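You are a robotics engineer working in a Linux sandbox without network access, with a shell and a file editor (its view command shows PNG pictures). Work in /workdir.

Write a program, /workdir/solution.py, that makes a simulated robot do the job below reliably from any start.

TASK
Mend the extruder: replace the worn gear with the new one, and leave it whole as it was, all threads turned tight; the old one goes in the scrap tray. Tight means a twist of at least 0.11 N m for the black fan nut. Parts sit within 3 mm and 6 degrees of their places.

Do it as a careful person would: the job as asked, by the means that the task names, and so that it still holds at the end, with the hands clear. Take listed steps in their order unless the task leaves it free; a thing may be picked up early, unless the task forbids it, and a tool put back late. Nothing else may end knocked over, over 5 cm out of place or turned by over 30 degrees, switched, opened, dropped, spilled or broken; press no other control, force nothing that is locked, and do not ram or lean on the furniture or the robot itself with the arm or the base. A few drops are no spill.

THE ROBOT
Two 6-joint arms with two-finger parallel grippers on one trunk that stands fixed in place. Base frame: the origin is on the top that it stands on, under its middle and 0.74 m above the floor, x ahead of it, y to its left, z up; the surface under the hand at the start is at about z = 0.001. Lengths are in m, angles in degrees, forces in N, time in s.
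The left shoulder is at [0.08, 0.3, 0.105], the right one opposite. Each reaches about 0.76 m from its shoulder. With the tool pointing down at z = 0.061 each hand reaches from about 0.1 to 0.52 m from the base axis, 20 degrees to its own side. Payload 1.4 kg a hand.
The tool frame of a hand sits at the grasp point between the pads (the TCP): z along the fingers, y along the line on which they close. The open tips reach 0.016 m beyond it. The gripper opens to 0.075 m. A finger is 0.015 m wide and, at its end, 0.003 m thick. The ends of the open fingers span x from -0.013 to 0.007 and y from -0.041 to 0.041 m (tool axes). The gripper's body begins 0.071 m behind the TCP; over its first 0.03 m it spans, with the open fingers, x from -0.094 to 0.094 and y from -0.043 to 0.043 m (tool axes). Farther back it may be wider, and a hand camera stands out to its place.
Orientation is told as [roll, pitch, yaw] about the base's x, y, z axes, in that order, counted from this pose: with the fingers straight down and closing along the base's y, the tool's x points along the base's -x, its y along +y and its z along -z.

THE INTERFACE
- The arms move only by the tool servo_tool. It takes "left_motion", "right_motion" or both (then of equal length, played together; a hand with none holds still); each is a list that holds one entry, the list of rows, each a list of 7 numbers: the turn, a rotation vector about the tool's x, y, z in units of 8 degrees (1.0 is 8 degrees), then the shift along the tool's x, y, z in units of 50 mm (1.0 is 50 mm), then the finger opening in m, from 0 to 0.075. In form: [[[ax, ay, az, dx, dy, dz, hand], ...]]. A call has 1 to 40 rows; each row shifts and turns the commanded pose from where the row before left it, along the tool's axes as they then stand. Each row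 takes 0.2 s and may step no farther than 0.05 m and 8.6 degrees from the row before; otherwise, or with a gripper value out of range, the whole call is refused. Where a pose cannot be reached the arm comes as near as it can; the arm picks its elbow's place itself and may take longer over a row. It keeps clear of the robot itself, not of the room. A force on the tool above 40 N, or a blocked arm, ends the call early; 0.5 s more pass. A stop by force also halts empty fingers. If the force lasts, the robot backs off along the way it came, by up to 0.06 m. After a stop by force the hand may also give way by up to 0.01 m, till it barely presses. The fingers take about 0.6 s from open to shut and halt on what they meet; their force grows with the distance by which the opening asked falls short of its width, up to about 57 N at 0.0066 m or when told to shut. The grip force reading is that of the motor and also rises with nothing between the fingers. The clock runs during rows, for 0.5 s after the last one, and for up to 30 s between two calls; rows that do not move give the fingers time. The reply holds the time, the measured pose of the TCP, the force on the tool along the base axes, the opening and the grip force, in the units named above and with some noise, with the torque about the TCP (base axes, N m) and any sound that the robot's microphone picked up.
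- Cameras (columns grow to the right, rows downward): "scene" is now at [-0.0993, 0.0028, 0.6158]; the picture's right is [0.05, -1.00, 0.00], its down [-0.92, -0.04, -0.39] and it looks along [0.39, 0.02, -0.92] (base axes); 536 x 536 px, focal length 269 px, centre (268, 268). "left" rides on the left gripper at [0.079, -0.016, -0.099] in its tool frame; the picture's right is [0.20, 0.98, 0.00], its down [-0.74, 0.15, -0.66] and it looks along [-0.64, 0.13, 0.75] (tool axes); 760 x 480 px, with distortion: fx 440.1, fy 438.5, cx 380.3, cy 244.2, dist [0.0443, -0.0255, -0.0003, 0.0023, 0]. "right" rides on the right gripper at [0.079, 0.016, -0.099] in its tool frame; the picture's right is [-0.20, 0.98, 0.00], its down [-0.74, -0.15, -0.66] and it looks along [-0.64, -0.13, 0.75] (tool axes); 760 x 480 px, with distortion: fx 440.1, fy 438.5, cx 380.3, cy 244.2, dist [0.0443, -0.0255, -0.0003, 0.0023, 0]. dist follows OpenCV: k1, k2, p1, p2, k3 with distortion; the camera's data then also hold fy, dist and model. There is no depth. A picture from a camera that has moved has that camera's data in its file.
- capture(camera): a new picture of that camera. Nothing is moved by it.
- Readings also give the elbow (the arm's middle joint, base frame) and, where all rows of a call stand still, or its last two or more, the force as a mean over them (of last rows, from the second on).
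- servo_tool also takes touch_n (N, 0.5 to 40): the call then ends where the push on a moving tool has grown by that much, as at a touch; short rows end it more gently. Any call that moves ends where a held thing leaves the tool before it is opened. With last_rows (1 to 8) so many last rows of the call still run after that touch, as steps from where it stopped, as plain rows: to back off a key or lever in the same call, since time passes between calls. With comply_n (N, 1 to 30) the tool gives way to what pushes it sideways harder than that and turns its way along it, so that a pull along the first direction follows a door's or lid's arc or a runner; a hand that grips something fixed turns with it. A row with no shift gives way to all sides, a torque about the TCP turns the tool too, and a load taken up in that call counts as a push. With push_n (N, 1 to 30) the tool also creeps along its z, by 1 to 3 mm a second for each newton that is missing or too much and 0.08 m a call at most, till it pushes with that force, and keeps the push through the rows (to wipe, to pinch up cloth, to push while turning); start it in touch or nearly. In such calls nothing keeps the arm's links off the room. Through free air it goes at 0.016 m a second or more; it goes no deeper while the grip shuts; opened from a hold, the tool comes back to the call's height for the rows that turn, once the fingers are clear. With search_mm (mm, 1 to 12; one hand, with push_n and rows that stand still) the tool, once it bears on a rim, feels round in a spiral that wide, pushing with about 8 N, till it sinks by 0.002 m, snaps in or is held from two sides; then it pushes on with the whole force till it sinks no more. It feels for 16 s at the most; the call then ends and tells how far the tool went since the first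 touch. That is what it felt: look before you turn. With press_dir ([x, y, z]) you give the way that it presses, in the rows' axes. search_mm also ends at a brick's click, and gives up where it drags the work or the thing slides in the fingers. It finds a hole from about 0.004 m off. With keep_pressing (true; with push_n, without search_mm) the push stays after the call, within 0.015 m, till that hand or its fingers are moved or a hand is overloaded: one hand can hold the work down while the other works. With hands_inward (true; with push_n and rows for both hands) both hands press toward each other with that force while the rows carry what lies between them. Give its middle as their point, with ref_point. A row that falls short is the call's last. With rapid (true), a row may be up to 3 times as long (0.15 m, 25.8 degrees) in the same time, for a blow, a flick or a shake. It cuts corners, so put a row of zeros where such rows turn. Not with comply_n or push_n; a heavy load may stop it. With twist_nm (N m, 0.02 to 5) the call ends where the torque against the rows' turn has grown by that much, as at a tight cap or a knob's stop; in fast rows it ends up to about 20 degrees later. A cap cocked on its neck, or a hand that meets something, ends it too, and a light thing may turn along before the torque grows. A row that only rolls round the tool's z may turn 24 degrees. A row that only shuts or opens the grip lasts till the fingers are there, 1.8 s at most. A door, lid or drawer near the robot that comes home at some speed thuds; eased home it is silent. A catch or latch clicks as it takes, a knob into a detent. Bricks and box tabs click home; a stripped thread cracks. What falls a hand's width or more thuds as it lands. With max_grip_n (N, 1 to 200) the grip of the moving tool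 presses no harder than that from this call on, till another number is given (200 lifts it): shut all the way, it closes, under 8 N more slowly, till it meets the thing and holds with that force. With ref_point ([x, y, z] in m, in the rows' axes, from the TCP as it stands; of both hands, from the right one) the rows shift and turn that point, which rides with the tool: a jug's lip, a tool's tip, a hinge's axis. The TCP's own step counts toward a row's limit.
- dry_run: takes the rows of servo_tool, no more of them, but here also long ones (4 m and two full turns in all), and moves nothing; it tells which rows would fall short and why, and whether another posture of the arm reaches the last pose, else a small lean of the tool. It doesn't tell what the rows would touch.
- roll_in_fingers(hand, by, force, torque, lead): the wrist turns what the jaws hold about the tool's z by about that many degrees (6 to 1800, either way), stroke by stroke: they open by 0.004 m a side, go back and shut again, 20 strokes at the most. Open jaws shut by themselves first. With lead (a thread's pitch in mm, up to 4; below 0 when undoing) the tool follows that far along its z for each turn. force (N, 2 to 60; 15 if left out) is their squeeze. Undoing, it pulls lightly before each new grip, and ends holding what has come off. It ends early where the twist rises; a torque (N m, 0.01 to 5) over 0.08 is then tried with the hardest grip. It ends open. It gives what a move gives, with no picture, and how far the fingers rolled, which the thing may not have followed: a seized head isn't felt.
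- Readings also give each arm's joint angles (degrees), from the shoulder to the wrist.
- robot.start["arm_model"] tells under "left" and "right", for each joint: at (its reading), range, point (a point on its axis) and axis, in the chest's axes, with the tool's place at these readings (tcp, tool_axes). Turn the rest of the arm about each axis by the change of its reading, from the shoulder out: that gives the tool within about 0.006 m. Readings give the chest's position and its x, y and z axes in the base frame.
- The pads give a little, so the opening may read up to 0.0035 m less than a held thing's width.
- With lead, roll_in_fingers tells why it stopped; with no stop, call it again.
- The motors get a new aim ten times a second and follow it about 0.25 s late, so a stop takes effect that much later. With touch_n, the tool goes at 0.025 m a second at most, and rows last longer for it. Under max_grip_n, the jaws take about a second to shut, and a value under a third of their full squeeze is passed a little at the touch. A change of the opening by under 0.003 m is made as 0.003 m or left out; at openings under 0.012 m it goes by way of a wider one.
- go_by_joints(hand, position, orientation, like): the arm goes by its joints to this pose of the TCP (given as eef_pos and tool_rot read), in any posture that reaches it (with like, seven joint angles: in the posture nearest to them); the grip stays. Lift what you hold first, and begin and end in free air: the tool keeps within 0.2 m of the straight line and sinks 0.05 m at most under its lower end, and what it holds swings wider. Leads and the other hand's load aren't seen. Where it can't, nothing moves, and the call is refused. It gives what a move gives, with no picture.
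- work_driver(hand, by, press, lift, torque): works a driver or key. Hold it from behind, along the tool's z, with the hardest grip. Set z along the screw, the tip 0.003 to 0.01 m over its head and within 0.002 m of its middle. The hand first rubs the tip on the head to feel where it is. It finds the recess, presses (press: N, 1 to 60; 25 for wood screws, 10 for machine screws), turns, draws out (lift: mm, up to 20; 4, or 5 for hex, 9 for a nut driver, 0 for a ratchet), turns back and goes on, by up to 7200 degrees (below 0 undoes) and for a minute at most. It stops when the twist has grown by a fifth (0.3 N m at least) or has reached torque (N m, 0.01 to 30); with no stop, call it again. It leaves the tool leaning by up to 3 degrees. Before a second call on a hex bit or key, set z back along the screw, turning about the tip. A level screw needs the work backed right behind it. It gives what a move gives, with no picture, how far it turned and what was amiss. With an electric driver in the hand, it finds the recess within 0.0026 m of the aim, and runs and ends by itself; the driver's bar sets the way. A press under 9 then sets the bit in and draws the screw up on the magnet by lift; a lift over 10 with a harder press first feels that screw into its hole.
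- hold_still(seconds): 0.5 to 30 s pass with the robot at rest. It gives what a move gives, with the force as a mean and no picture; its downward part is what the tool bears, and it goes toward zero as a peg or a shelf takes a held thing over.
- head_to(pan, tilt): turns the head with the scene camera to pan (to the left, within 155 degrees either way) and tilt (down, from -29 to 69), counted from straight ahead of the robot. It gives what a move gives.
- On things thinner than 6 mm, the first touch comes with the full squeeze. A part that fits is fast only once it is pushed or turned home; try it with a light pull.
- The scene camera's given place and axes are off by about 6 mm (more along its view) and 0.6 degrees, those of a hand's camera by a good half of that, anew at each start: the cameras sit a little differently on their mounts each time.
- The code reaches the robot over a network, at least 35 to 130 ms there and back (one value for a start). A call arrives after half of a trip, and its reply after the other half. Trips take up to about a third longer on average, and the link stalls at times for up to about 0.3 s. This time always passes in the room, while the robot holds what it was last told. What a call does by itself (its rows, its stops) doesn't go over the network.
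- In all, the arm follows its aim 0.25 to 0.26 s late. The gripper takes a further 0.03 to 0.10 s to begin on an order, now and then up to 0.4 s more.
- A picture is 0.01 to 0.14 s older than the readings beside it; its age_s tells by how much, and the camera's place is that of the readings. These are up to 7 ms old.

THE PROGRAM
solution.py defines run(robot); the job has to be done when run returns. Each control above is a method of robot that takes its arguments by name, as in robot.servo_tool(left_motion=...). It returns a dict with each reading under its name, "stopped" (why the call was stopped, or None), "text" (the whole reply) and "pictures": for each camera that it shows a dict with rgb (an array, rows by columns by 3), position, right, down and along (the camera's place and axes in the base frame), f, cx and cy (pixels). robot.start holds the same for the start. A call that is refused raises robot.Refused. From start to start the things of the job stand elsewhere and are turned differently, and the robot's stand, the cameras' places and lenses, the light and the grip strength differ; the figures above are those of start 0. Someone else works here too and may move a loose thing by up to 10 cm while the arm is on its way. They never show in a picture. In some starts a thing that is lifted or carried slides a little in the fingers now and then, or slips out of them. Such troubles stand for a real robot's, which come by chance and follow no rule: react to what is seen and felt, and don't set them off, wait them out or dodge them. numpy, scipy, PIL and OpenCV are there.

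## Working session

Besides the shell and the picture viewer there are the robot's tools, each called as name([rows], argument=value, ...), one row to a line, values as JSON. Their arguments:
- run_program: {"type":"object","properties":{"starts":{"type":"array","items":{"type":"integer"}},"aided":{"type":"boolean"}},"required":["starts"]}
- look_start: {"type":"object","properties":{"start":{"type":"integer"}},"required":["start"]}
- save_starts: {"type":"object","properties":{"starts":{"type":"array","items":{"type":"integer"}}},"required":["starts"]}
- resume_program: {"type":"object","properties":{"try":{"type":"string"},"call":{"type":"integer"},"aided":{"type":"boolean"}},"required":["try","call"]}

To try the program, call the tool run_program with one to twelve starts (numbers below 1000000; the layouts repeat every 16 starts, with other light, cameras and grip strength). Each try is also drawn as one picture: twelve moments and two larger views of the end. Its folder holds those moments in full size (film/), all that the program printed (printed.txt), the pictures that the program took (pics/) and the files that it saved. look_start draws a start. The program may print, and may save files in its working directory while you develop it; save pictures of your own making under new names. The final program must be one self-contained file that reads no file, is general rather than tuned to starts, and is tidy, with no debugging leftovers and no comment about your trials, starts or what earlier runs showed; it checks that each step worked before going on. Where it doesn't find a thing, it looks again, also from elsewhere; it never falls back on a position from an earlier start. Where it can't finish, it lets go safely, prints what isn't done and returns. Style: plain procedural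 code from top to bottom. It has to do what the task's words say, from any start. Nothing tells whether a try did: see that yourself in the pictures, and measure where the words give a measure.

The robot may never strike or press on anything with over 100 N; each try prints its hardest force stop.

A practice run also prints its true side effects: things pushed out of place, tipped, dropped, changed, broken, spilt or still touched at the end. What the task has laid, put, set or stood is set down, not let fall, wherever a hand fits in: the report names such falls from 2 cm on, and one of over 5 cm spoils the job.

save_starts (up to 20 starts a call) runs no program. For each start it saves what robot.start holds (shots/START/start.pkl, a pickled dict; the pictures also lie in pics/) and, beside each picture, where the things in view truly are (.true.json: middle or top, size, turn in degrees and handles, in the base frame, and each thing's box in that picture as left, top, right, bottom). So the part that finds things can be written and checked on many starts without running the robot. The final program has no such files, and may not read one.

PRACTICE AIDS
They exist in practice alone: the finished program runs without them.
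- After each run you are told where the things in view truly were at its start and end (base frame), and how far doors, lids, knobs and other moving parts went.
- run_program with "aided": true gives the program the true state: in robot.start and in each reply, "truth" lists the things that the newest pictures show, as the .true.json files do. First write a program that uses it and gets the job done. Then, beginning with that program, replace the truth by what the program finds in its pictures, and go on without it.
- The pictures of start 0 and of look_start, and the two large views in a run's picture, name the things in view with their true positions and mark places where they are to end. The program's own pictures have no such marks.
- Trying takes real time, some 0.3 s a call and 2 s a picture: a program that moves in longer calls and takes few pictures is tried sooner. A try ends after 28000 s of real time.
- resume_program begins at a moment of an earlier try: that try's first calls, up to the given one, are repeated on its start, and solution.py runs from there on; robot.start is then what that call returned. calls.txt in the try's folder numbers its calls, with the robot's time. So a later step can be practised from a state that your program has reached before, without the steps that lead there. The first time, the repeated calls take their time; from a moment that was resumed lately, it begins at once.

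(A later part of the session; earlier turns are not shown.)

run_program(starts=[80,81,82,83,84,86,87,88,89,90,92,95], aided=true)

```text
start 80: the program ran to its end; ended at 1597 s after 894 calls; force stops 0; side effects: none; picture: runs/016_start80/film.png
truly, at the start (base frame, m): new gear middle [0.196, -0.163, 0.009], turned 155.0 degrees; extruder cover middle [0.255, 0.017, 0.082], turned -90.0 degrees; heat sink middle [0.255, 0.018, 0.091], turned -90.0 degrees; cooling fan middle [0.255, 0.018, 0.102], turned -90.0 degrees; fan guard middle [0.255, 0.018, 0.11], turned -90.0 degrees; black fan nut middle [0.271, 0.001, 0.119], turned -90.0 degrees; black fan nut middle [0.239, 0.034, 0.119], turned -90.0 degrees; scrap tray top [0.345, 0.084, 0.006], turned -65.0 degrees; stepper driver middle [0.38, -0.287, 0.014], turned -90.0 degrees; stepper driver middle [0.38, -0.342, 0.014], turned -90.0 degrees; stepper driver middle [0.32, -0.287, 0.014], turned -90.0 degrees; stepper driver middle [0.32, -0.342, 0.014], turned -90.0 degrees; plug-in relay middle [0.255, -0.288, 0.017], turned -90.0 degrees; plug-in relay middle [0.255, -0.343, 0.017], turned -90.0 degrees; scrap tray middle [0.345, 0.084, 0.013], turned -65.0 degrees; leaflet middle [0.569, -0.502, 0.133], turned -90.0 degrees
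truly, at the end (base frame, m): extruder cover middle [0.255, 0.018, 0.082], turned -90.0 degrees; heat sink middle [0.255, 0.018, 0.091], turned -90.0 degrees; cooling fan middle [0.255, 0.018, 0.102], turned -90.0 degrees; fan guard middle [0.255, 0.018, 0.11], turned -90.0 degrees; black fan nut middle [0.271, 0.001, 0.119], turned 98.0 degrees; black fan nut middle [0.239, 0.034, 0.119], turned -37.0 degrees; worn gear middle [0.351, 0.082, 0.013], turned -73.0 degrees; scrap tray top [0.345, 0.084, 0.006], turned -65.0 degrees; folded teal t-shirt middle [0.165, 0.559, 0.031], turned -89.0 degrees; folded teal t-shirt middle [0.168, 0.563, 0.01], turned -91.0 degrees; terminal block middle [0.285, -0.677, 0.018], turned -90.0 degrees; display module middle [0.17, -0.517, 0.01], turned -90.0 degrees; menu knob middle [0.17, -0.592, 0.01], turned -90.0 degrees; yellow fuse middle [0.23, -0.678, 0.017], turned -90.0 degrees; terminal block middle [0.337, -0.677, 0.018], turned -90.0 degrees; red fuse middle [0.185, -0.678, 0.017], turned -90.0 degrees
the far nut slipped out of the fingers; trying again
the fan guard slipped out of the fingers; trying again
the bearing slipped out of the fingers; trying again
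The extruder is mended.

start 81: the program ran to its end; ended at 3232 s after 1531 calls; force stops 0; side effects: none; picture: runs/016_start81/film.png
truly, at the start (base frame, m): new gear middle [0.177, 0.092, 0.008], turned 1.0 degrees; extruder cover middle [0.305, 0.067, 0.082], turned -90.0 degrees; heat sink middle [0.305, 0.068, 0.091], turned -90.0 degrees; cooling fan middle [0.305, 0.068, 0.102], turned -90.0 degrees; fan guard middle [0.305, 0.068, 0.11], turned -90.0 degrees; black fan nut middle [0.321, 0.051, 0.119], turned -90.0 degrees; black fan nut middle [0.289, 0.084, 0.119], turned -90.0 degrees; scrap tray top [0.206, -0.101, 0.006], turned -64.0 degrees; stepper driver middle [0.37, -0.292, 0.014], turned -90.0 degrees; stepper driver middle [0.43, -0.292, 0.014], turned -90.0 degrees; stepper driver middle [0.37, -0.237, 0.014], turned -90.0 degrees; stepper driver middle [0.43, -0.237, 0.014], turned -90.0 degrees; plug-in relay middle [0.305, -0.293, 0.017], turned -90.0 degrees; plug-in relay middle [0.305, -0.238, 0.017], turned -90.0 degrees; processor module middle [0.22, -0.377, 0.009], turned -90.0 degrees; leaflet middle [0.619, -0.452, 0.133], turned -90.0 degrees
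truly, at the end (base frame, m): extruder cover middle [0.305, 0.068, 0.082], turned -90.0 degrees; heat sink middle [0.305, 0.068, 0.091], turned -90.0 degrees; cooling fan middle [0.305, 0.067, 0.102], turned -90.0 degrees; fan guard middle [0.305, 0.067, 0.11], turned -90.0 degrees; black fan nut middle [0.321, 0.051, 0.119], turned -33.0 degrees; black fan nut middle [0.289, 0.084, 0.119], turned 139.0 degrees; worn gear middle [0.209, -0.108, 0.013], turned -106.0 degrees; scrap tray top [0.206, -0.101, 0.006], turned -64.0 degrees; folded teal t-shirt middle [0.215, 0.609, 0.031], turned -89.0 degrees; yellow fuse middle [0.28, -0.628, 0.017], turned -90.0 degrees; folded teal t-shirt middle [0.218, 0.613, 0.01], turned -91.0 degrees; red fuse middle [0.235, -0.628, 0.017], turned -90.0 degrees; terminal block middle [0.335, -0.627, 0.018], turned -90.0 degrees; display module middle [0.22, -0.467, 0.01], turned -90.0 degrees; terminal block middle [0.387, -0.627, 0.018], turned -90.0 degrees; terminal block middle [0.439, -0.627, 0.018], turned -90.0 degrees
the bearing slipped out of the fingers; trying again
the new gear slipped out of the fingers; trying again
the new gear is not where it was; trying again
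the bearing is not where it was; trying again
the cover slipped out of the fingers; trying again
the near nut slipped out of the fingers; trying again
the fingers cannot get at the near nut; trying again
the near nut is not where it was; trying again
the fingers cannot get at the near nut; trying again
the fingers cannot get at the near nut; trying again
the fingers cannot get at the near nut; trying again
the fingers cannot get at the near nut; trying again
the fingers did not get round the near nut; trying again
the fingers cannot get at the near nut; trying again
the fingers cannot get at the near nut; trying again
the near nut is not where it was; trying again
The extruder is mended.

start 82: the program ran to its end; ended at 1751 s after 1037 calls; force stops 0; side effects: none; picture: runs/016_start82/film.png
truly, at the start (base frame, m): new gear middle [0.382, 0.042, 0.009], turned -29.0 degrees; heat sink middle [0.305, 0.068, 0.091], turned -90.0 degrees; cooling fan middle [0.305, 0.068, 0.102], turned -90.0 degrees; fan guard middle [0.305, 0.068, 0.11], turned -90.0 degrees; black fan nut middle [0.321, 0.051, 0.119], turned -90.0 degrees; black fan nut middle [0.289, 0.084, 0.119], turned -90.0 degrees; scrap tray top [0.27, -0.112, 0.006], turned 112.0 degrees; stepper driver middle [0.37, -0.292, 0.014], turned -90.0 degrees; stepper driver middle [0.43, -0.292, 0.014], turned -90.0 degrees; stepper driver middle [0.37, -0.237, 0.014], turned -90.0 degrees; stepper driver middle [0.43, -0.237, 0.014], turned -90.0 degrees; plug-in relay middle [0.305, -0.293, 0.017], turned -90.0 degrees; plug-in relay middle [0.305, -0.238, 0.017], turned -90.0 degrees; processor module middle [0.22, -0.377, 0.009], turned -90.0 degrees; scrap tray middle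 [0.27, -0.112, 0.013], turned 112.0 degrees; leaflet middle [0.619, -0.452, 0.133], turned -90.0 degrees
truly, at the end (base frame, m): extruder cover middle [0.306, 0.067, 0.082], turned -90.0 degrees; heat sink middle [0.306, 0.067, 0.091], turned -90.0 degrees; cooling fan middle [0.304, 0.067, 0.102], turned -90.0 degrees; fan guard middle [0.305, 0.067, 0.11], turned -90.0 degrees; black fan nut middle [0.321, 0.051, 0.119], turned -34.0 degrees; black fan nut middle [0.289, 0.083, 0.119], turned -78.0 degrees; worn gear middle [0.276, -0.118, 0.013], turned 13.0 degrees; scrap tray top [0.27, -0.112, 0.006], turned 112.0 degrees; yellow fuse middle [0.28, -0.628, 0.017], turned -90.0 degrees; folded teal t-shirt middle [0.215, 0.609, 0.031], turned -89.0 degrees; red fuse middle [0.235, -0.628, 0.017], turned -90.0 degrees; terminal block middle [0.335, -0.627, 0.018], turned -90.0 degrees; folded teal t-shirt middle [0.218, 0.613, 0.01], turned -91.0 degrees; display module middle [0.22, -0.467, 0.01], turned -90.0 degrees; terminal block middle [0.387, -0.627, 0.018], turned -90.0 degrees; terminal block middle [0.439, -0.627, 0.018], turned -90.0 degrees
the near nut slipped out of the fingers; trying again
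the bearing slipped out of the fingers; trying again
the heat sink slipped out of the fingers; trying again
the fan slipped out of the fingers; trying again
the extruder cannot be made out; trying again
the fingers missed the near nut; trying again
the fingers missed the near nut; trying again
the fingers did not get round the near nut; trying again
the fingers did not get round the near nut; trying again
the near nut slipped out of the fingers; trying again
The extruder is mended.

start 83: the program ran to its end; ended at 3675 s after 1578 calls; force stops 0; side effects: none; picture: runs/016_start83/film.png
truly, at the start (base frame, m): new gear middle [0.174, -0.02, 0.007], turned -177.0 degrees; extruder cover middle [0.305, 0.017, 0.082], turned -90.0 degrees; heat sink middle [0.305, 0.018, 0.091], turned -90.0 degrees; cooling fan middle [0.305, 0.018, 0.102], turned -90.0 degrees; fan guard middle [0.305, 0.018, 0.11], turned -90.0 degrees; black fan nut middle [0.321, 0.001, 0.119], turned -90.0 degrees; black fan nut middle [0.289, 0.034, 0.119], turned -90.0 degrees; scrap tray top [0.282, -0.174, 0.006], turned 96.0 degrees; stepper driver middle [0.37, -0.287, 0.014], turned -90.0 degrees; stepper driver middle [0.43, -0.287, 0.014], turned -90.0 degrees; stepper driver middle [0.37, -0.342, 0.014], turned -90.0 degrees; stepper driver middle [0.43, -0.342, 0.014], turned -90.0 degrees; plug-in relay middle [0.305, -0.288, 0.017], turned -90.0 degrees; plug-in relay middle [0.305, -0.343, 0.017], turned -90.0 degrees; scrap tray middle [0.282, -0.174, 0.013], turned 96.0 degrees; leaflet middle [0.619, -0.502, 0.133], turned -90.0 degrees
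truly, at the end (base frame, m): new gear middle [0.174, -0.02, 0.007], turned -177.0 degrees; shaft bearing middle [0.275, 0.071, 0.029], turned -86.0 degrees; extruder cover middle [0.275, 0.215, 0.006], turned -111.0 degrees; heat sink middle [0.355, 0.216, 0.008], turned -106.0 degrees; cooling fan middle [0.394, 0.116, 0.007], turned -120.0 degrees; fan guard middle [0.326, 0.148, 0.005], turned -120.0 degrees; black fan nut middle [0.245, 0.167, 0.008], turned -46.0 degrees; black fan nut middle [0.296, 0.1, 0.008], turned 23.0 degrees; worn gear middle [0.276, 0.071, 0.018], turned -86.0 degrees; scrap tray top [0.282, -0.174, 0.006], turned 96.0 degrees; folded teal t-shirt middle [0.215, 0.559, 0.031], turned -89.0 degrees; folded teal t-shirt middle [0.218, 0.563, 0.01], turned -91.0 degrees; menu knob middle [0.22, -0.592, 0.01], turned -90.0 degrees; display module middle [0.22, -0.517, 0.01], turned -90.0 degrees; yellow fuse middle [0.28, -0.678, 0.017], turned -90.0 degrees; red fuse middle [0.235, -0.678, 0.017], turned -90.0 degrees
the near nut slipped out of the fingers; trying again
the far nut slipped out of the fingers; trying again
something is in the way of the bearing; trying again
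something is in the way of the bearing; trying again
something is in the way of the bearing; trying again
the bearing slipped out of the fingers; trying again
the worn gear is not on the extruder; trying again
the worn gear is not where it was; trying again
the worn gear is not where it was; trying again
the worn gear is not where it was; trying again
the worn gear is not where it was; trying again
the fingers did not get round the worn gear; trying again
the fingers did not get round the worn gear; trying again
the worn gear is not where it was; trying again
the worn gear is not where it was; trying again
the fingers cannot get at the worn gear; trying again
the worn gear is not where it was; trying again
the worn gear is not where it was; trying again
the worn gear is not where it was; trying again
the worn gear is not where it was; trying again
the fingers cannot get at the worn gear; trying again
the worn gear is not where it was; trying again
the fingers did not get round the worn gear; trying again
the fingers did not get round the worn gear; trying again
the fingers did not get round the worn gear; trying again
the worn gear is not where it was; trying again
the worn gear is not where it was; trying again
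the worn gear is not where it was; trying again
the worn gear is not where it was; trying again
the worn gear is not where it was; trying again
Stopped: the worn gear could not be brought to the tray. Not done: worn gear to tray, new gear to seat, bearing to seat, cover to seat, heat sink to seat, fan to seat, fan guard to seat, far nut to seat, near nut to seat

start 84: the program ran to its end; ended at 7816 s after 3276 calls; force stops 0; side effects: ex worn was dropped, not set down; picture: runs/016_start84/film.png
truly, at the start (base frame, m): new gear middle [0.239, -0.055, 0.009], turned -92.0 degrees; heat sink middle [0.305, -0.032, 0.091], turned -90.0 degrees; cooling fan middle [0.305, -0.032, 0.102], turned -90.0 degrees; fan guard middle [0.305, -0.032, 0.11], turned -90.0 degrees; black fan nut middle [0.321, -0.049, 0.119], turned -90.0 degrees; black fan nut middle [0.289, -0.016, 0.119], turned -90.0 degrees; scrap tray top [0.349, -0.234, 0.006], turned 90.0 degrees; stepper driver middle [0.37, -0.337, 0.014], turned -90.0 degrees; stepper driver middle [0.43, -0.337, 0.014], turned -90.0 degrees; scrap tray middle [0.349, -0.234, 0.013], turned 90.0 degrees; plug-in relay middle [0.305, -0.338, 0.017], turned -90.0 degrees; stepper driver middle [0.37, -0.392, 0.014], turned -90.0 degrees; stepper driver middle [0.43, -0.392, 0.014], turned -90.0 degrees; plug-in relay middle [0.305, -0.393, 0.017], turned -90.0 degrees; folded teal t-shirt middle [0.215, 0.509, 0.031], turned -89.0 degrees; folded teal t-shirt middle [0.218, 0.513, 0.01], turned -91.0 degrees
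truly, at the end (base frame, m): extruder cover middle [0.306, -0.033, 0.082], turned -90.0 degrees; cooling fan middle [0.306, -0.033, 0.102], turned -90.0 degrees; fan guard middle [0.306, -0.033, 0.11], turned -90.0 degrees; black fan nut middle [0.321, -0.049, 0.119], turned 168.0 degrees; scrap tray top [0.349, -0.234, 0.006], turned 90.0 degrees; folded teal t-shirt middle [0.215, 0.509, 0.031], turned -89.0 degrees; display module middle [0.22, -0.567, 0.01], turned -90.0 degrees; folded teal t-shirt middle [0.218, 0.513, 0.01], turned -91.0 degrees; processor module middle [0.22, -0.477, 0.009], turned -90.0 degrees; menu knob middle [0.22, -0.642, 0.01], turned -90.0 degrees; plug-in relay middle [0.305, -0.393, 0.017], turned -90.0 degrees; yellow fuse middle [0.28, -0.728, 0.017], turned -90.0 degrees; red fuse middle [0.235, -0.728, 0.017], turned -90.0 degrees; terminal block middle [0.335, -0.727, 0.018], turned -90.0 degrees; stepper driver middle [0.37, -0.392, 0.014], turned -90.0 degrees; terminal block middle [0.387, -0.727, 0.018], turned -90.0 degrees
the near nut slipped out of the fingers; trying again
the far nut slipped out of the fingers; trying again
the worn gear slipped out of the fingers; trying again
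the worn gear is not where it was; trying again
the worn gear is not where it was; trying again
the worn gear is not where it was; trying again
the worn gear is not where it was; trying again
the fingers cannot get at the worn gear; trying again
the worn gear is not where it was; trying again
the worn gear is not where it was; trying again
the fingers cannot get at the worn gear; trying again
the worn gear is not where it was; trying again
the fingers missed the worn gear; trying again
the fingers did not get round the worn gear; trying again
the worn gear is not where it was; trying again
the worn gear is not where it was; trying again
the fingers missed the worn gear; trying again
the worn gear is not where it was; trying again
the worn gear is not where it was; trying again
the new gear slipped out of the fingers; trying again
the fingers missed the new gear; trying again
the fan slipped out of the fingers; trying again
the hand did not get to where it should; trying again
the fingers cannot get at the near nut; trying again
the near nut is not where it was; trying again
the near nut is not where it was; trying again
the fingers missed the near nut; trying again
the near nut is not where it was; trying again
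the near nut is not where it was; trying again
the fingers did not get round the near nut; trying again
the near nut is not where it was; trying again
the near nut is not where it was; trying again
the fingers cannot get at the near nut; trying again
the near nut is not where it was; trying again
the near nut is not where it was; trying again
the near nut is not where it was; trying again
the near nut is not where it was; trying again
the near nut is not where it was; trying again
the near nut is not where it was; trying again
the near nut is not where it was; trying again
the near nut is not where it was; trying again
the near nut is not where it was; trying again
the fingers cannot get at the near nut; trying again
the near nut is not where it was; trying again
the near nut is not where it was; trying again
the near nut is not where it was; trying again
Stopped: the near nut could not be brought to the seat. Not done: near nut to seat

start 86: the program ran to its end; ended at 1675 s after 944 calls; force stops 0; side effects: none; picture: runs/016_start86/film.png
truly, at the start (base frame, m): new gear middle [0.231, 0.109, 0.009], turned 110.0 degrees; extruder cover middle [0.305, 0.117, 0.082], turned -90.0 degrees; heat sink middle [0.305, 0.118, 0.091], turned -90.0 degrees; cooling fan middle [0.305, 0.118, 0.102], turned -90.0 degrees; fan guard middle [0.305, 0.118, 0.11], turned -90.0 degrees; black fan nut middle [0.321, 0.101, 0.119], turned -90.0 degrees; black fan nut middle [0.289, 0.134, 0.119], turned -90.0 degrees; scrap tray top [0.222, -0.064, 0.006], turned 54.0 degrees; stepper driver middle [0.37, -0.242, 0.014], turned -90.0 degrees; stepper driver middle [0.43, -0.242, 0.014], turned -90.0 degrees; plug-in relay middle [0.305, -0.243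, 0.017], turned -90.0 degrees; stepper driver middle [0.37, -0.187, 0.014], turned -90.0 degrees; stepper driver middle [0.43, -0.187, 0.014], turned -90.0 degrees; plug-in relay middle [0.305, -0.188, 0.017], turned -90.0 degrees; processor module middle [0.22, -0.327, 0.009], turned -90.0 degrees; leaflet middle [0.619, -0.402, 0.133], turned -90.0 degrees
truly, at the end (base frame, m): extruder cover middle [0.305, 0.118, 0.082], turned -90.0 degrees; heat sink middle [0.305, 0.118, 0.091], turned -90.0 degrees; cooling fan middle [0.304, 0.118, 0.102], turned -90.0 degrees; fan guard middle [0.305, 0.117, 0.11], turned -90.0 degrees; black fan nut middle [0.321, 0.101, 0.119], turned 72.0 degrees; black fan nut middle [0.289, 0.134, 0.119], turned -5.0 degrees; worn gear middle [0.225, -0.069, 0.013], turned -100.0 degrees; scrap tray top [0.222, -0.064, 0.006], turned 54.0 degrees; yellow fuse middle [0.28, -0.578, 0.017], turned -90.0 degrees; red fuse middle [0.235, -0.578, 0.017], turned -90.0 degrees; terminal block middle [0.335, -0.577, 0.018], turned -90.0 degrees; folded teal t-shirt middle [0.215, 0.659, 0.031], turned -89.0 degrees; terminal block middle [0.387, -0.577, 0.018], turned -90.0 degrees; folded teal t-shirt middle [0.218, 0.663, 0.01], turned -91.0 degrees; display module middle [0.22, -0.417, 0.01], turned -90.0 degrees; terminal block middle [0.439, -0.577, 0.018], turned -90.0 degrees
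the near nut slipped out of the fingers; trying again
the new gear slipped out of the fingers; trying again
The extruder is mended.

start 87: the program ran to its end; ended at 1701 s after 940 calls; force stops 0; side effects: none; picture: runs/016_start87/film.png
truly, at the start (base frame, m): new gear middle [0.142, 0.067, 0.007], turned -25.0 degrees; extruder cover middle [0.305, 0.167, 0.082], turned -90.0 degrees; heat sink middle [0.305, 0.168, 0.091], turned -90.0 degrees; cooling fan middle [0.305, 0.168, 0.102], turned -90.0 degrees; fan guard middle [0.305, 0.168, 0.11], turned -90.0 degrees; black fan nut middle [0.321, 0.151, 0.119], turned -90.0 degrees; black fan nut middle [0.289, 0.184, 0.119], turned -90.0 degrees; scrap tray top [0.211, -0.078, 0.006], turned 84.0 degrees; stepper driver middle [0.37, -0.192, 0.014], turned -90.0 degrees; stepper driver middle [0.43, -0.192, 0.014], turned -90.0 degrees; plug-in relay middle [0.305, -0.193, 0.017], turned -90.0 degrees; stepper driver middle [0.37, -0.137, 0.014], turned -90.0 degrees; stepper driver middle [0.43, -0.137, 0.014], turned -90.0 degrees; plug-in relay middle [0.305, -0.138, 0.017], turned -90.0 degrees; processor module middle [0.22, -0.277, 0.009], turned -90.0 degrees; leaflet middle [0.619, -0.352, 0.133], turned -90.0 degrees
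truly, at the end (base frame, m): extruder cover middle [0.305, 0.168, 0.082], turned -90.0 degrees; heat sink middle [0.305, 0.168, 0.091], turned -90.0 degrees; cooling fan middle [0.306, 0.168, 0.102], turned -90.0 degrees; fan guard middle [0.305, 0.168, 0.11], turned -90.0 degrees; black fan nut middle [0.321, 0.151, 0.119], turned 91.0 degrees; black fan nut middle [0.289, 0.183, 0.119], turned -68.0 degrees; worn gear middle [0.217, -0.085, 0.013], turned -99.0 degrees; scrap tray top [0.211, -0.078, 0.006], turned 84.0 degrees; yellow fuse middle [0.28, -0.528, 0.017], turned -90.0 degrees; terminal block middle [0.335, -0.527, 0.018], turned -90.0 degrees; terminal block middle [0.387, -0.527, 0.018], turned -90.0 degrees; menu knob middle [0.22, -0.442, 0.01], turned -90.0 degrees; folded teal t-shirt middle [0.215, 0.709, 0.031], turned -89.0 degrees; terminal block middle [0.439, -0.527, 0.018], turned -90.0 degrees; folded teal t-shirt middle [0.218, 0.713, 0.01], turned -91.0 degrees; display module middle [0.22, -0.367, 0.01], turned -90.0 degrees
the far nut slipped out of the fingers; trying again
the fan slipped out of the fingers; trying again
the fan guard slipped out of the fingers; trying again
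the far nut slipped out of the fingers; trying again
the near nut slipped out of the fingers; trying again
The extruder is mended.

start 88: the program ran to its end; ended at 1564 s after 864 calls; force stops 0; side effects: none; picture: runs/016_start88/film.png
truly, at the start (base frame, m): new gear middle [0.17, 0.049, 0.009], turned -6.0 degrees; cooling fan middle [0.255, 0.068, 0.102], turned -90.0 degrees; fan guard middle [0.255, 0.068, 0.11], turned -90.0 degrees; black fan nut middle [0.271, 0.051, 0.119], turned -90.0 degrees; scrap tray top [0.236, -0.111, 0.006], turned 172.0 degrees; stepper driver middle [0.38, -0.292, 0.014], turned -90.0 degrees; stepper driver middle [0.38, -0.237, 0.014], turned -90.0 degrees; stepper driver middle [0.32, -0.292, 0.014], turned -90.0 degrees; stepper driver middle [0.32, -0.237, 0.014], turned -90.0 degrees; plug-in relay middle [0.255, -0.293, 0.017], turned -90.0 degrees; plug-in relay middle [0.255, -0.238, 0.017], turned -90.0 degrees; leaflet middle [0.569, -0.452, 0.133], turned -90.0 degrees; leaflet middle [0.551, 0.07, 0.133], turned -93.0 degrees; scrap tray middle [0.236, -0.111, 0.013], turned 172.0 degrees; display module middle [0.17, -0.467, 0.01], turned -90.0 degrees; menu knob middle [0.17, -0.542, 0.01], turned -90.0 degrees
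truly, at the end (base frame, m): extruder cover middle [0.256, 0.068, 0.082], turned -90.0 degrees; heat sink middle [0.255, 0.068, 0.091], turned -90.0 degrees; cooling fan middle [0.255, 0.068, 0.102], turned -90.0 degrees; fan guard middle [0.255, 0.068, 0.11], turned -90.0 degrees; black fan nut middle [0.271, 0.051, 0.119], turned 99.0 degrees; black fan nut middle [0.239, 0.084, 0.119], turned -149.0 degrees; worn gear middle [0.238, -0.12, 0.013], turned 2.0 degrees; scrap tray top [0.236, -0.111, 0.006], turned 172.0 degrees; terminal block middle [0.285, -0.627, 0.018], turned -90.0 degrees; yellow fuse middle [0.23, -0.628, 0.017], turned -90.0 degrees; terminal block middle [0.337, -0.627, 0.018], turned -90.0 degrees; red fuse middle [0.185, -0.628, 0.017], turned -90.0 degrees; folded teal t-shirt middle [0.165, 0.609, 0.031], turned -89.0 degrees; terminal block middle [0.389, -0.627, 0.018], turned -90.0 degrees; folded teal t-shirt middle [0.168, 0.613, 0.01], turned -91.0 degrees; processor module middle [0.17, -0.377, 0.009], turned -90.0 degrees
the near nut slipped out of the fingers; trying again
the fan guard slipped out of the fingers; trying again
the cover slipped out of the fingers; trying again
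the bearing slipped out of the fingers; trying again
The extruder is mended.

start 89: the program ran to its end; ended at 2165 s after 1132 calls; force stops 0; side effects: none; picture: runs/016_start89/film.png
truly, at the start (base frame, m): new gear middle [0.192, -0.142, 0.009], turned 132.0 degrees; extruder cover middle [0.305, -0.033, 0.082], turned -90.0 degrees; heat sink middle [0.305, -0.032, 0.091], turned -90.0 degrees; cooling fan middle [0.305, -0.032, 0.102], turned -90.0 degrees; fan guard middle [0.305, -0.032, 0.11], turned -90.0 degrees; black fan nut middle [0.321, -0.049, 0.119], turned -90.0 degrees; black fan nut middle [0.289, -0.016, 0.119], turned -90.0 degrees; scrap tray top [0.293, -0.233, 0.006], turned 121.0 degrees; stepper driver middle [0.37, -0.337, 0.014], turned -90.0 degrees; stepper driver middle [0.43, -0.337, 0.014], turned -90.0 degrees; plug-in relay middle [0.305, -0.338, 0.017], turned -90.0 degrees; stepper driver middle [0.37, -0.392, 0.014], turned -90.0 degrees; stepper driver middle [0.43, -0.392, 0.014], turned -90.0 degrees; plug-in relay middle [0.305, -0.393, 0.017], turned -90.0 degrees; scrap tray middle [0.293, -0.233, 0.013], turned 121.0 degrees; leaflet middle [0.595, -0.082, 0.133], turned -90.0 degrees
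truly, at the end (base frame, m): extruder cover middle [0.305, -0.033, 0.082], turned -90.0 degrees; heat sink middle [0.305, -0.033, 0.091], turned -90.0 degrees; cooling fan middle [0.305, -0.032, 0.102], turned -90.0 degrees; fan guard middle [0.306, -0.032, 0.11], turned -90.0 degrees; black fan nut middle [0.321, -0.049, 0.119], turned 1.0 degrees; black fan nut middle [0.289, -0.016, 0.119], turned -26.0 degrees; worn gear middle [0.294, -0.23, 0.013], turned -17.0 degrees; scrap tray top [0.293, -0.233, 0.006], turned 122.0 degrees; folded teal t-shirt middle [0.215, 0.509, 0.031], turned -89.0 degrees; folded teal t-shirt middle [0.218, 0.513, 0.01], turned -91.0 degrees; processor module middle [0.22, -0.477, 0.009], turned -90.0 degrees; menu knob middle [0.22, -0.642, 0.01], turned -90.0 degrees; plug-in relay middle [0.305, -0.393, 0.017], turned -90.0 degrees; yellow fuse middle [0.28, -0.728, 0.017], turned -90.0 degrees; red fuse middle [0.235, -0.728, 0.017], turned -90.0 degrees; stepper driver middle [0.37, -0.392, 0.014], turned -90.0 degrees
the far nut slipped out of the fingers; trying again
the heat sink slipped out of the fingers; trying again
the new gear is not where it was; trying again
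the new gear slipped out of the fingers; trying again
the fingers did not get round the new gear; trying again
the fingers did not get round the new gear; trying again
something is in the way of the new gear; trying again
the near nut slipped out of the fingers; trying again
The extruder is mended.

start 90: the program did not end by itself; ended at 1322 s after 602 calls; force stops 0; side effects: none; picture: runs/016_start90/film.png
truly, at the start (base frame, m): new gear middle [0.155, 0.067, 0.007], turned 49.0 degrees; extruder cover middle [0.305, 0.067, 0.082], turned -90.0 degrees; heat sink middle [0.305, 0.068, 0.091], turned -90.0 degrees; cooling fan middle [0.305, 0.068, 0.102], turned -90.0 degrees; fan guard middle [0.305, 0.068, 0.11], turned -90.0 degrees; black fan nut middle [0.321, 0.051, 0.119], turned -90.0 degrees; black fan nut middle [0.289, 0.084, 0.119], turned -90.0 degrees; scrap tray top [0.259, -0.09, 0.006], turned -98.0 degrees; stepper driver middle [0.37, -0.292, 0.014], turned -90.0 degrees; stepper driver middle [0.43, -0.292, 0.014], turned -90.0 degrees; stepper driver middle [0.37, -0.237, 0.014], turned -90.0 degrees; stepper driver middle [0.43, -0.237, 0.014], turned -90.0 degrees; plug-in relay middle [0.305, -0.293, 0.017], turned -90.0 degrees; plug-in relay middle [0.305, -0.238, 0.017], turned -90.0 degrees; processor module middle [0.22, -0.377, 0.009], turned -90.0 degrees; leaflet middle [0.619, -0.452, 0.133], turned -90.0 degrees
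truly, at the end (base frame, m): new gear middle [0.305, 0.068, 0.062], turned 57.0 degrees; extruder cover middle [0.287, -0.017, 0.006], turned -96.0 degrees; heat sink middle [0.288, 0.196, 0.008], turned -116.0 degrees; cooling fan middle [0.397, 0.156, 0.007], turned -116.0 degrees; black fan nut middle [0.293, 0.122, 0.017], turned -32.0 degrees; black fan nut middle [0.351, 0.186, 0.008], turned 98.0 degrees; worn gear middle [0.265, -0.097, 0.013], turned -72.0 degrees; scrap tray top [0.259, -0.09, 0.006], turned -98.0 degrees; folded teal t-shirt middle [0.215, 0.609, 0.031], turned -89.0 degrees; folded teal t-shirt middle [0.218, 0.613, 0.01], turned -91.0 degrees; scrap tray middle [0.259, -0.09, 0.013], turned -98.0 degrees; leaflet middle [0.598, 0.067, 0.133], turned -86.0 degrees
the far nut slipped out of the fingers; trying again
the fan guard slipped out of the fingers; trying again
the cover slipped out of the fingers; trying again
the cover is not where it was; trying again
the fingers cannot get at the cover; trying again
the cover is not where it was; trying again

start 92: the program ran to its end; ended at 2487 s after 1076 calls; force stops 0; side effects: cb relay1 tipped; cb relay1 was pushed out of place; picture: runs/016_start92/film.png
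truly, at the start (base frame, m): new gear middle [0.292, -0.079, 0.009], turned 85.0 degrees; extruder cover middle [0.305, 0.017, 0.082], turned -90.0 degrees; heat sink middle [0.305, 0.018, 0.091], turned -90.0 degrees; cooling fan middle [0.305, 0.018, 0.102], turned -90.0 degrees; fan guard middle [0.305, 0.018, 0.11], turned -90.0 degrees; black fan nut middle [0.321, 0.001, 0.119], turned -90.0 degrees; black fan nut middle [0.289, 0.034, 0.119], turned -90.0 degrees; scrap tray top [0.145, -0.097, 0.005], turned 56.0 degrees; stepper driver middle [0.37, -0.287, 0.014], turned -90.0 degrees; stepper driver middle [0.43, -0.287, 0.014], turned -90.0 degrees; stepper driver middle [0.37, -0.342, 0.014], turned -90.0 degrees; stepper driver middle [0.43, -0.342, 0.014], turned -90.0 degrees; plug-in relay middle [0.305, -0.288, 0.017], turned -90.0 degrees; plug-in relay middle [0.305, -0.343, 0.017], turned -90.0 degrees; leaflet middle [0.619, -0.502, 0.133], turned -90.0 degrees; display module middle [0.22, -0.517, 0.01], turned -90.0 degrees
truly, at the end (base frame, m): new gear middle [0.305, 0.017, 0.062], turned 74.0 degrees; extruder cover middle [0.362, 0.102, 0.013], turned -122.0 degrees; heat sink middle [0.397, 0.118, 0.008], turned -119.0 degrees; cooling fan middle [0.246, 0.129, 0.007], turned -134.0 degrees; fan guard middle [0.327, 0.15, 0.005], turned -121.0 degrees; black fan nut middle [0.257, 0.186, 0.01], turned 100.0 degrees; worn gear middle [0.147, -0.102, 0.012], turned -114.0 degrees; scrap tray top [0.145, -0.097, 0.005], turned 56.0 degrees; folded teal t-shirt middle [0.215, 0.559, 0.031], turned -89.0 degrees; menu knob middle [0.22, -0.592, 0.01], turned -90.0 degrees; display module middle [0.22, -0.517, 0.01], turned -90.0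 degrees; folded teal t-shirt middle [0.218, 0.563, 0.01], turned -91.0 degrees; yellow fuse middle [0.28, -0.678, 0.017], turned -90.0 degrees; red fuse middle [0.235, -0.678, 0.017], turned -90.0 degrees; terminal block middle [0.335, -0.677, 0.018], turned -90.0 degrees; processor module middle [0.22, -0.427, 0.009], turned -90.0 degrees
the near nut slipped out of the fingers; trying again
the far nut slipped out of the fingers; trying again
the cover slipped out of the fingers; trying again
the bearing slipped out of the fingers; trying again
the bearing is not where it was; trying again
the fingers cannot get at the bearing; trying again
the fingers cannot get at the bearing; trying again
the bearing is not where it was; trying again
the fingers cannot get at the bearing; trying again
the bearing is not where it was; trying again
the fingers cannot get at the bearing; trying again
the bearing is not where it was; trying again
the fingers did not get round the bearing; trying again
the fingers missed the bearing; trying again
the bearing is not where it was; trying again
the fingers did not get round the bearing; trying again
the fingers did not get round the bearing; trying again
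the bearing is not where it was; trying again
the bearing is not where it was; trying again
the bearing is not where it was; trying again
the bearing is not where it was; trying again
the fingers cannot get at the bearing; trying again
the fingers cannot get at the bearing; trying again
the fingers missed the bearing; trying again
the fingers did not get round the bearing; trying again
the bearing is not where it was; trying again
the bearing is not where it was; trying again
Stopped: the bearing could not be brought to the seat. Not done: bearing to seat, cover to seat, heat sink to seat, fan to seat, fan guard to seat, far nut to seat, near nut to seat

start 95: the program ran to its end; ended at 1758 s after 986 calls; force stops 0; side effects: none; picture: runs/016_start95/film.png
truly, at the start (base frame, m): new gear middle [0.119, -0.039, 0.007], turned 115.0 degrees; extruder cover middle [0.305, 0.117, 0.082], turned -90.0 degrees; heat sink middle [0.305, 0.118, 0.091], turned -90.0 degrees; cooling fan middle [0.305, 0.118, 0.102], turned -90.0 degrees; fan guard middle [0.305, 0.118, 0.11], turned -90.0 degrees; black fan nut middle [0.321, 0.101, 0.119], turned -90.0 degrees; black fan nut middle [0.289, 0.134, 0.119], turned -90.0 degrees; scrap tray top [0.31, -0.048, 0.006], turned 70.0 degrees; stepper driver middle [0.37, -0.242, 0.014], turned -90.0 degrees; stepper driver middle [0.43, -0.242, 0.014], turned -90.0 degrees; plug-in relay middle [0.305, -0.243, 0.017], turned -90.0 degrees; stepper driver middle [0.37, -0.187, 0.014], turned -90.0 degrees; stepper driver middle [0.43, -0.187, 0.014], turned -90.0 degrees; plug-in relay middle [0.305, -0.188, 0.017], turned -90.0 degrees; processor module middle [0.22, -0.327, 0.009], turned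 -90.0 degrees; leaflet middle [0.619, -0.402, 0.133], turned -90.0 degrees
truly, at the end (base frame, m): extruder cover middle [0.305, 0.118, 0.082], turned -90.0 degrees; heat sink middle [0.306, 0.118, 0.091], turned -90.0 degrees; cooling fan middle [0.305, 0.118, 0.102], turned -90.0 degrees; fan guard middle [0.305, 0.118, 0.11], turned -90.0 degrees; black fan nut middle [0.321, 0.101, 0.119], turned 169.0 degrees; black fan nut middle [0.289, 0.133, 0.119], turned 27.0 degrees; worn gear middle [0.311, -0.052, 0.013], turned -60.0 degrees; scrap tray top [0.31, -0.048, 0.006], turned 70.0 degrees; yellow fuse middle [0.28, -0.578, 0.017], turned -90.0 degrees; red fuse middle [0.235, -0.578, 0.017], turned -90.0 degrees; terminal block middle [0.335, -0.577, 0.018], turned -90.0 degrees; menu knob middle [0.22, -0.492, 0.01], turned -90.0 degrees; folded teal t-shirt middle [0.215, 0.659, 0.031], turned -89.0 degrees; terminal block middle [0.387, -0.577, 0.018], turned -90.0 degrees; folded teal t-shirt middle [0.218, 0.663, 0.01], turned -91.0 degrees; display module middle [0.22, -0.417, 0.01], turned -90.0 degrees
the near nut slipped out of the fingers; trying again
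the far nut slipped out of the fingers; trying again
the fan guard slipped out of the fingers; trying again
the heat sink slipped out of the fingers; trying again
the cover slipped out of the fingers; trying again
the hand's camera does not show the extruder; trying again
the hand's camera does not show the extruder; trying again
the hand's camera does not show the extruder; trying again
the hand's camera does not show the extruder; trying again
the fingers did not get round the far nut; trying again
the far nut is not where it was; trying again
the hand did not get to where it should; trying again
the fingers did not get round the far nut; trying again
The extruder is mended.
```

```bash
cd /workdir; ls; wc -l dev/p*.py; cat dev/mk.py; ls runs | tail -15
```

```text
bak
dev
log.txt
pics
runs
shots
solution.py
start0
  263 dev/p1.py
  255 dev/p2.py
  238 dev/p3.py
  217 dev/p4.py
  351 dev/p5.py
  591 dev/p6.py
 1915 total
#!/usr/bin/env python3
"""mk.py dev [extra.py] [run call]  |  mk.py final"""
import sys, re, base64, os
a = sys.argv[1:]
parts = [open(f'/workdir/dev/p{k}.py').read().rstrip('\n') for k in range(1, 7)]
src = '\n\n\n'.join(parts) + '\n'
if a[0] == 'final':
    out = []
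    for l in src.split('\n'):
        if re.match(r'\s*(if [^:]*: )?(note|draw|state|truth|checkpoint)\(', l) or 'Counting(' in l:
            continue
        out.append(l)
    src = '\n'.join(out)
    assert not re.search(r'\b(note|draw|state|truth|checkpoint)\(', src), re.search(r'.*\b(note|draw|state|truth|checkpoint)\(.*', src).group(0)
else:
    src += '\n\n' + open('/workdir/dev/dbg.py').read()
    rest = a[1:]
    if rest and rest[-1].isdigit():
        call, run = rest.pop(), rest.pop()
        src += f"\nRESUME_CALL={call}\nRESUME_STATE={base64.b64encode(open(f'/workdir/runs/{run}/state_{call}.pkl','rb').read())!r}\n"
    for e in rest:
        src += '\n\n' + open(f'/workdir/dev/{e}.py').read()
compile(src, 'solution.py', 'exec')
open('/workdir/solution.py', 'w').write(src)
print(len(src.split('\n')), 'lines')
015_start76
015_start77
015_start79
016_start80
016_start81
016_start82
016_start83
016_start84
016_start86
016_start87
016_start88
016_start89
016_start90
016_start92
016_start95
```

```bash
cd /workdir; cat dev/p1.py
```

```text
"""Mend the extruder: strip it, scrap the worn gear, fit the new one and build it up again.

The nearer arm does the work, a part at a time; the other one fetches what has strayed out of its reach.
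An arm first measures its own errors against the extruder, and looks again before every grasp and after
every release. Lengths are in metres, and poses are 4 x 4 matrices. A "read" pose is what the motors
report, every other pose is a true one.
"""
from itertools import islice
from types import SimpleNamespace

import cv2
import numpy as np
from scipy import fft
from scipy.optimize import least_squares
from scipy.spatial.transform import Rotation

MM = 0.001
DEG = np.pi / 180
UP = np.array([0.0, 0.0, 1.0])
OPEN = 0.075

# The extruder in its own frame, whose origin lies under the motor shaft at table level.
STUDS = np.array([[0.016, -0.016], [-0.016, 0.016]])
STUD_TOP = 0.125
SHAFT_TOP = 0.082
BOARD = (0.040, 0.060, 0.0108)
MOTOR = (0.028, 0.028)
PITCH = 0.7 * MM
COLLAR = (5.1 * MM, 3 * MM)
HOVER = 0.132

# The table with or without a mat on it, and the scrap tray's half length, half width and rim.
FLOOR = 0.001
TRAY = (0.054, 0.042, 0.023)
TRAY_FLOOR = 0.006

# The hand keeps this far from the robot's mast and arm bases, and goes no farther behind the extruder.
MAST, ARM_BASE, LEAFLET = 0.05, 0.072, 0.21

# The grip in N, the twist to tighten to in N m (well over the 0.11 asked for), and angles in degrees.
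GRIP = 30
TIGHT = 0.19
STROKE = 120
LEANS = (0, 6, 12, 18, 24)
TURNS = (0, 25, -25, 50, -50, 75, -75, 100, -100)

# The fingers in the tool frame with the jaws shut: outer front edge and inner back edge.
TIP = 0.017
FINGER_FRONT = np.array([[5.6, 2.8, 15.2], [5.6, 7.5, -11], [5.7, 25.2, -53]]) * MM
FINGER_BACK = np.array([[-6.1, 0, 15.2], [-10.1, 0, 11], [-20, 0, -1], [-55.3, 2.7, -39]]) * MM

# Colour steps across an edge (inside minus outside); ANY takes every kind of step.
ANY, LIGHT, YELLOW, WOOD, RED, BLUE, STEEL = np.array(
    [[0, 0, 0], [0.4, 0.4, 0.4], [0.5, 0.5, -1], [0.8, 0.2, -0.7], [1, -0.6, -0.4], [-1, -0.2, 1.2], [-0.5, 0, 1]])

job = SimpleNamespace()


class Mishap(Exception):
    """A step went wrong, but may be tried again."""


class Trouble(Exception):
    """The job cannot be finished."""


# ---------------------------------------------------------------- poses

def pose(p=(0, 0, 0), rotvec=(0, 0, 0)):
    T = np.eye(4)
    T[:3, :3] = cv2.Rodrigues(np.array(rotvec, float))[0]
    T[:3, 3] = p
    return T


def inv(T):
    return np.linalg.inv(T)


def apply(T, points):
    return np.asarray(points) @ T[:3, :3].T + T[:3, 3]


def turn_of(T):
    return Rotation.from_matrix(T[:3, :3]).as_rotvec()


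def shifted(T, d):
    return pose(d) @ T


def turned(T, rotvec, about):
    return pose(about, rotvec) @ pose(-np.asarray(about)) @ T


def between(A, B, s):
    T = pose(rotvec=turn_of(B @ inv(A)) * s) @ A
    T[:3, 3] = A[:3, 3] + s * (B[:3, 3] - A[:3, 3])
    return T


def over(P, size, points):
    """Which points lie over a rectangle at pose P, whose half sides begin size."""
    return (np.abs(apply(inv(P), points)[..., :2]) < size[:2]).all(-1)


def upright(p, yaw):
    return pose(p, UP * yaw * DEG)


def yaw_of(T):
    return np.arctan2(T[1, 0] - T[0, 1], T[0, 0] + T[1, 1]) / DEG


def tilt_of(T):
    return np.arccos(np.clip(T[2, 2], -1, 1)) / DEG


def wrapped(angle, period=360):
    return (angle + period / 2) % period - period / 2


def hand_pose(tip, yaw, lean=0.0):
    """Fingertips at tip, the camera looking along yaw, the fingers leaning forward from plumb."""
    return upright(tip, yaw) @ pose(rotvec=(0, np.pi - lean * DEG, 0)) @ pose((0, 0, -TIP))


def tip_of(T):
    return apply(T, (0, 0, TIP))


def facing(T):
    """The yaw of a hand's pose."""
    return np.arctan2(-T[0, 1], T[1, 1]) / DEG


# ---------------------------------------------------------------- arms

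def make_arm(side):
    model = job.robot.start["arm_model"][side]
    used = [0, 1, 3, 4, 5, 6]
    chest = np.array(job.robot.start["chest position"])
    arm = SimpleNamespace(side=side, zero=np.array(model["at"])[used] * DEG, home=np.eye(4))
    arm.range = np.array(model["range"])[used] * DEG
    arm.points = np.array(model["point"])[used] + chest
    arm.axes = np.array(model["axis"])[used]
    arm.axes /= np.linalg.norm(arm.axes, axis=1, keepdims=True)
    arm.home[:3, :3] = Rotation.from_matrix(np.array(model["tool_axes"]).T).as_matrix()
    arm.home[:3, 3] = np.array(model["tcp"]) + chest
    arm.errors = np.zeros(16)
    arm.sightings = []
    arm.dead_ends = []
    arm.rest = None
    arm.opening = OPEN
    arm.held = None
    arm.hold_seen = False
    return arm


def reading(arm, name):
    return np.array(job.reply[f"{arm.side}_{name}"])


def width(arm):
    return float(reading(arm, "grip_width"))


def read_pose(arm):
    rot = Rotation.from_euler("xyz", reading(arm, "tool_rot"), degrees=True).as_rotvec()
    return pose(reading(arm, "eef_pos"), rot) @ pose(rotvec=(0, np.pi, 0))


def forward(arm, q):
    """The tool's pose at joint angles q, and its Jacobian."""
    T = np.eye(4)
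    axes, points = [], []
    for axis, point, angle in zip(arm.axes, arm.points, q - arm.zero):
        axes.append(T[:3, :3] @ axis)
        points.append(apply(T, point))
        step = pose(rotvec=axis * angle)
        step[:3, 3] = point - step[:3, :3] @ point
        T = T @ step
    T = T @ arm.home
    return T, np.c_[np.cross(axes, T[:3, 3] - points), axes].T


def bearing_of(arm, point):
    """The direction in which the arm reaches out to a point."""
    return np.arctan2(point[1] - arm.points[0, 1], point[0] - arm.points[0, 0]) / DEG


def joints(arm, target):
    """Joint angles for a pose as the motors read it; None where the arm is too short."""
    heading = bearing_of(arm, apply(target, (-0.043, 0, -0.167)))
    roll = wrapped(facing(target) - heading)
    q = np.array([heading * arm.axes[0, 2], 12, 86, 70, 90, roll * arm.axes[5, 2]]) * DEG
    for _ in range(16):
        T, jacobian = forward(arm, q)
        miss = np.r_[target[:3, 3] - T[:3, 3], turn_of(target @ inv(T))]
        if np.abs(miss).max() < 1e-6:
            return q
        step = np.linalg.solve(jacobian.T @ jacobian + 1e-6 * np.eye(6), jacobian.T @ miss)
        q = q + step * min(1, 0.4 / np.abs(step).max())
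    return None


def joint_errors(q, errors):
    sag = errors[6:9] * (np.sin(np.cumsum(q[1:4])) - (0.2, 1, 0))
    return errors[:6] + np.r_[0, sag, 0, 0]


def modelled(arm, q, errors):
    """Where the tool truly is, given joint offsets, sag and the offsets of base and tool."""
    T = pose(errors[9:12]) @ forward(arm, q + joint_errors(q, errors))[0] @ pose(errors[12:15])
    return turned(T, UP * errors[15], T[:3, 3])


def true_of(arm, read):
    q = joints(arm, read)
    if q is None:
        return read
    T = modelled(arm, q, arm.errors)
    if arm.rest is not None:
        place, fix = arm.rest
        T = between(T, fix @ T, np.exp(-np.sum((T[:3, 3] - place) ** 2) / 0.08 ** 2))
    return T


def read_of(arm, target):
    read = target
    for _ in range(4):
        read = read @ inv(true_of(arm, read)) @ target
    return read


def where(arm):
    return true_of(arm, read_pose(arm))


def leeway(arm, q):
    """Degrees left to the nearest joint limit; negative beyond it."""
    return min((q - arm.range[:, 0]).min(), (arm.range[:, 1] - q).min(), q[2] - 25 * DEG) / DEG


def slack(arm, target):
    q = joints(arm, shifted(target, -arm.errors[9:12]))
    return -90.0 if q is None else leeway(arm, q - joint_errors(q, arm.errors))


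def learn(arm, read, true):
    """Refit the arm's errors to all sightings; what is left of the newest holds near it."""
    arm.sightings.append((joints(arm, read), true))
    spread = np.r_[[2 * DEG] * 6, [1 * DEG] * 3, 8 * MM, 8 * MM, 4 * MM, [1.5 * MM] * 3, 1 * DEG]

    def misses(x):
        out = [x]
        for q, seen in arm.sightings[:5] + arm.sightings[5:][-10:]:
            T = modelled(arm, q, x * spread)
            out += [(tip_of(T) - tip_of(seen)) / (0.4 * MM), turn_of(T @ inv(seen)) / (0.2 * DEG)]
        return np.concatenate(out)

    arm.errors = least_squares(misses, arm.errors / spread, max_nfev=4).x * spread
    arm.rest = true[:3, 3], true @ inv(modelled(arm, arm.sightings[-1][0], arm.errors))
```

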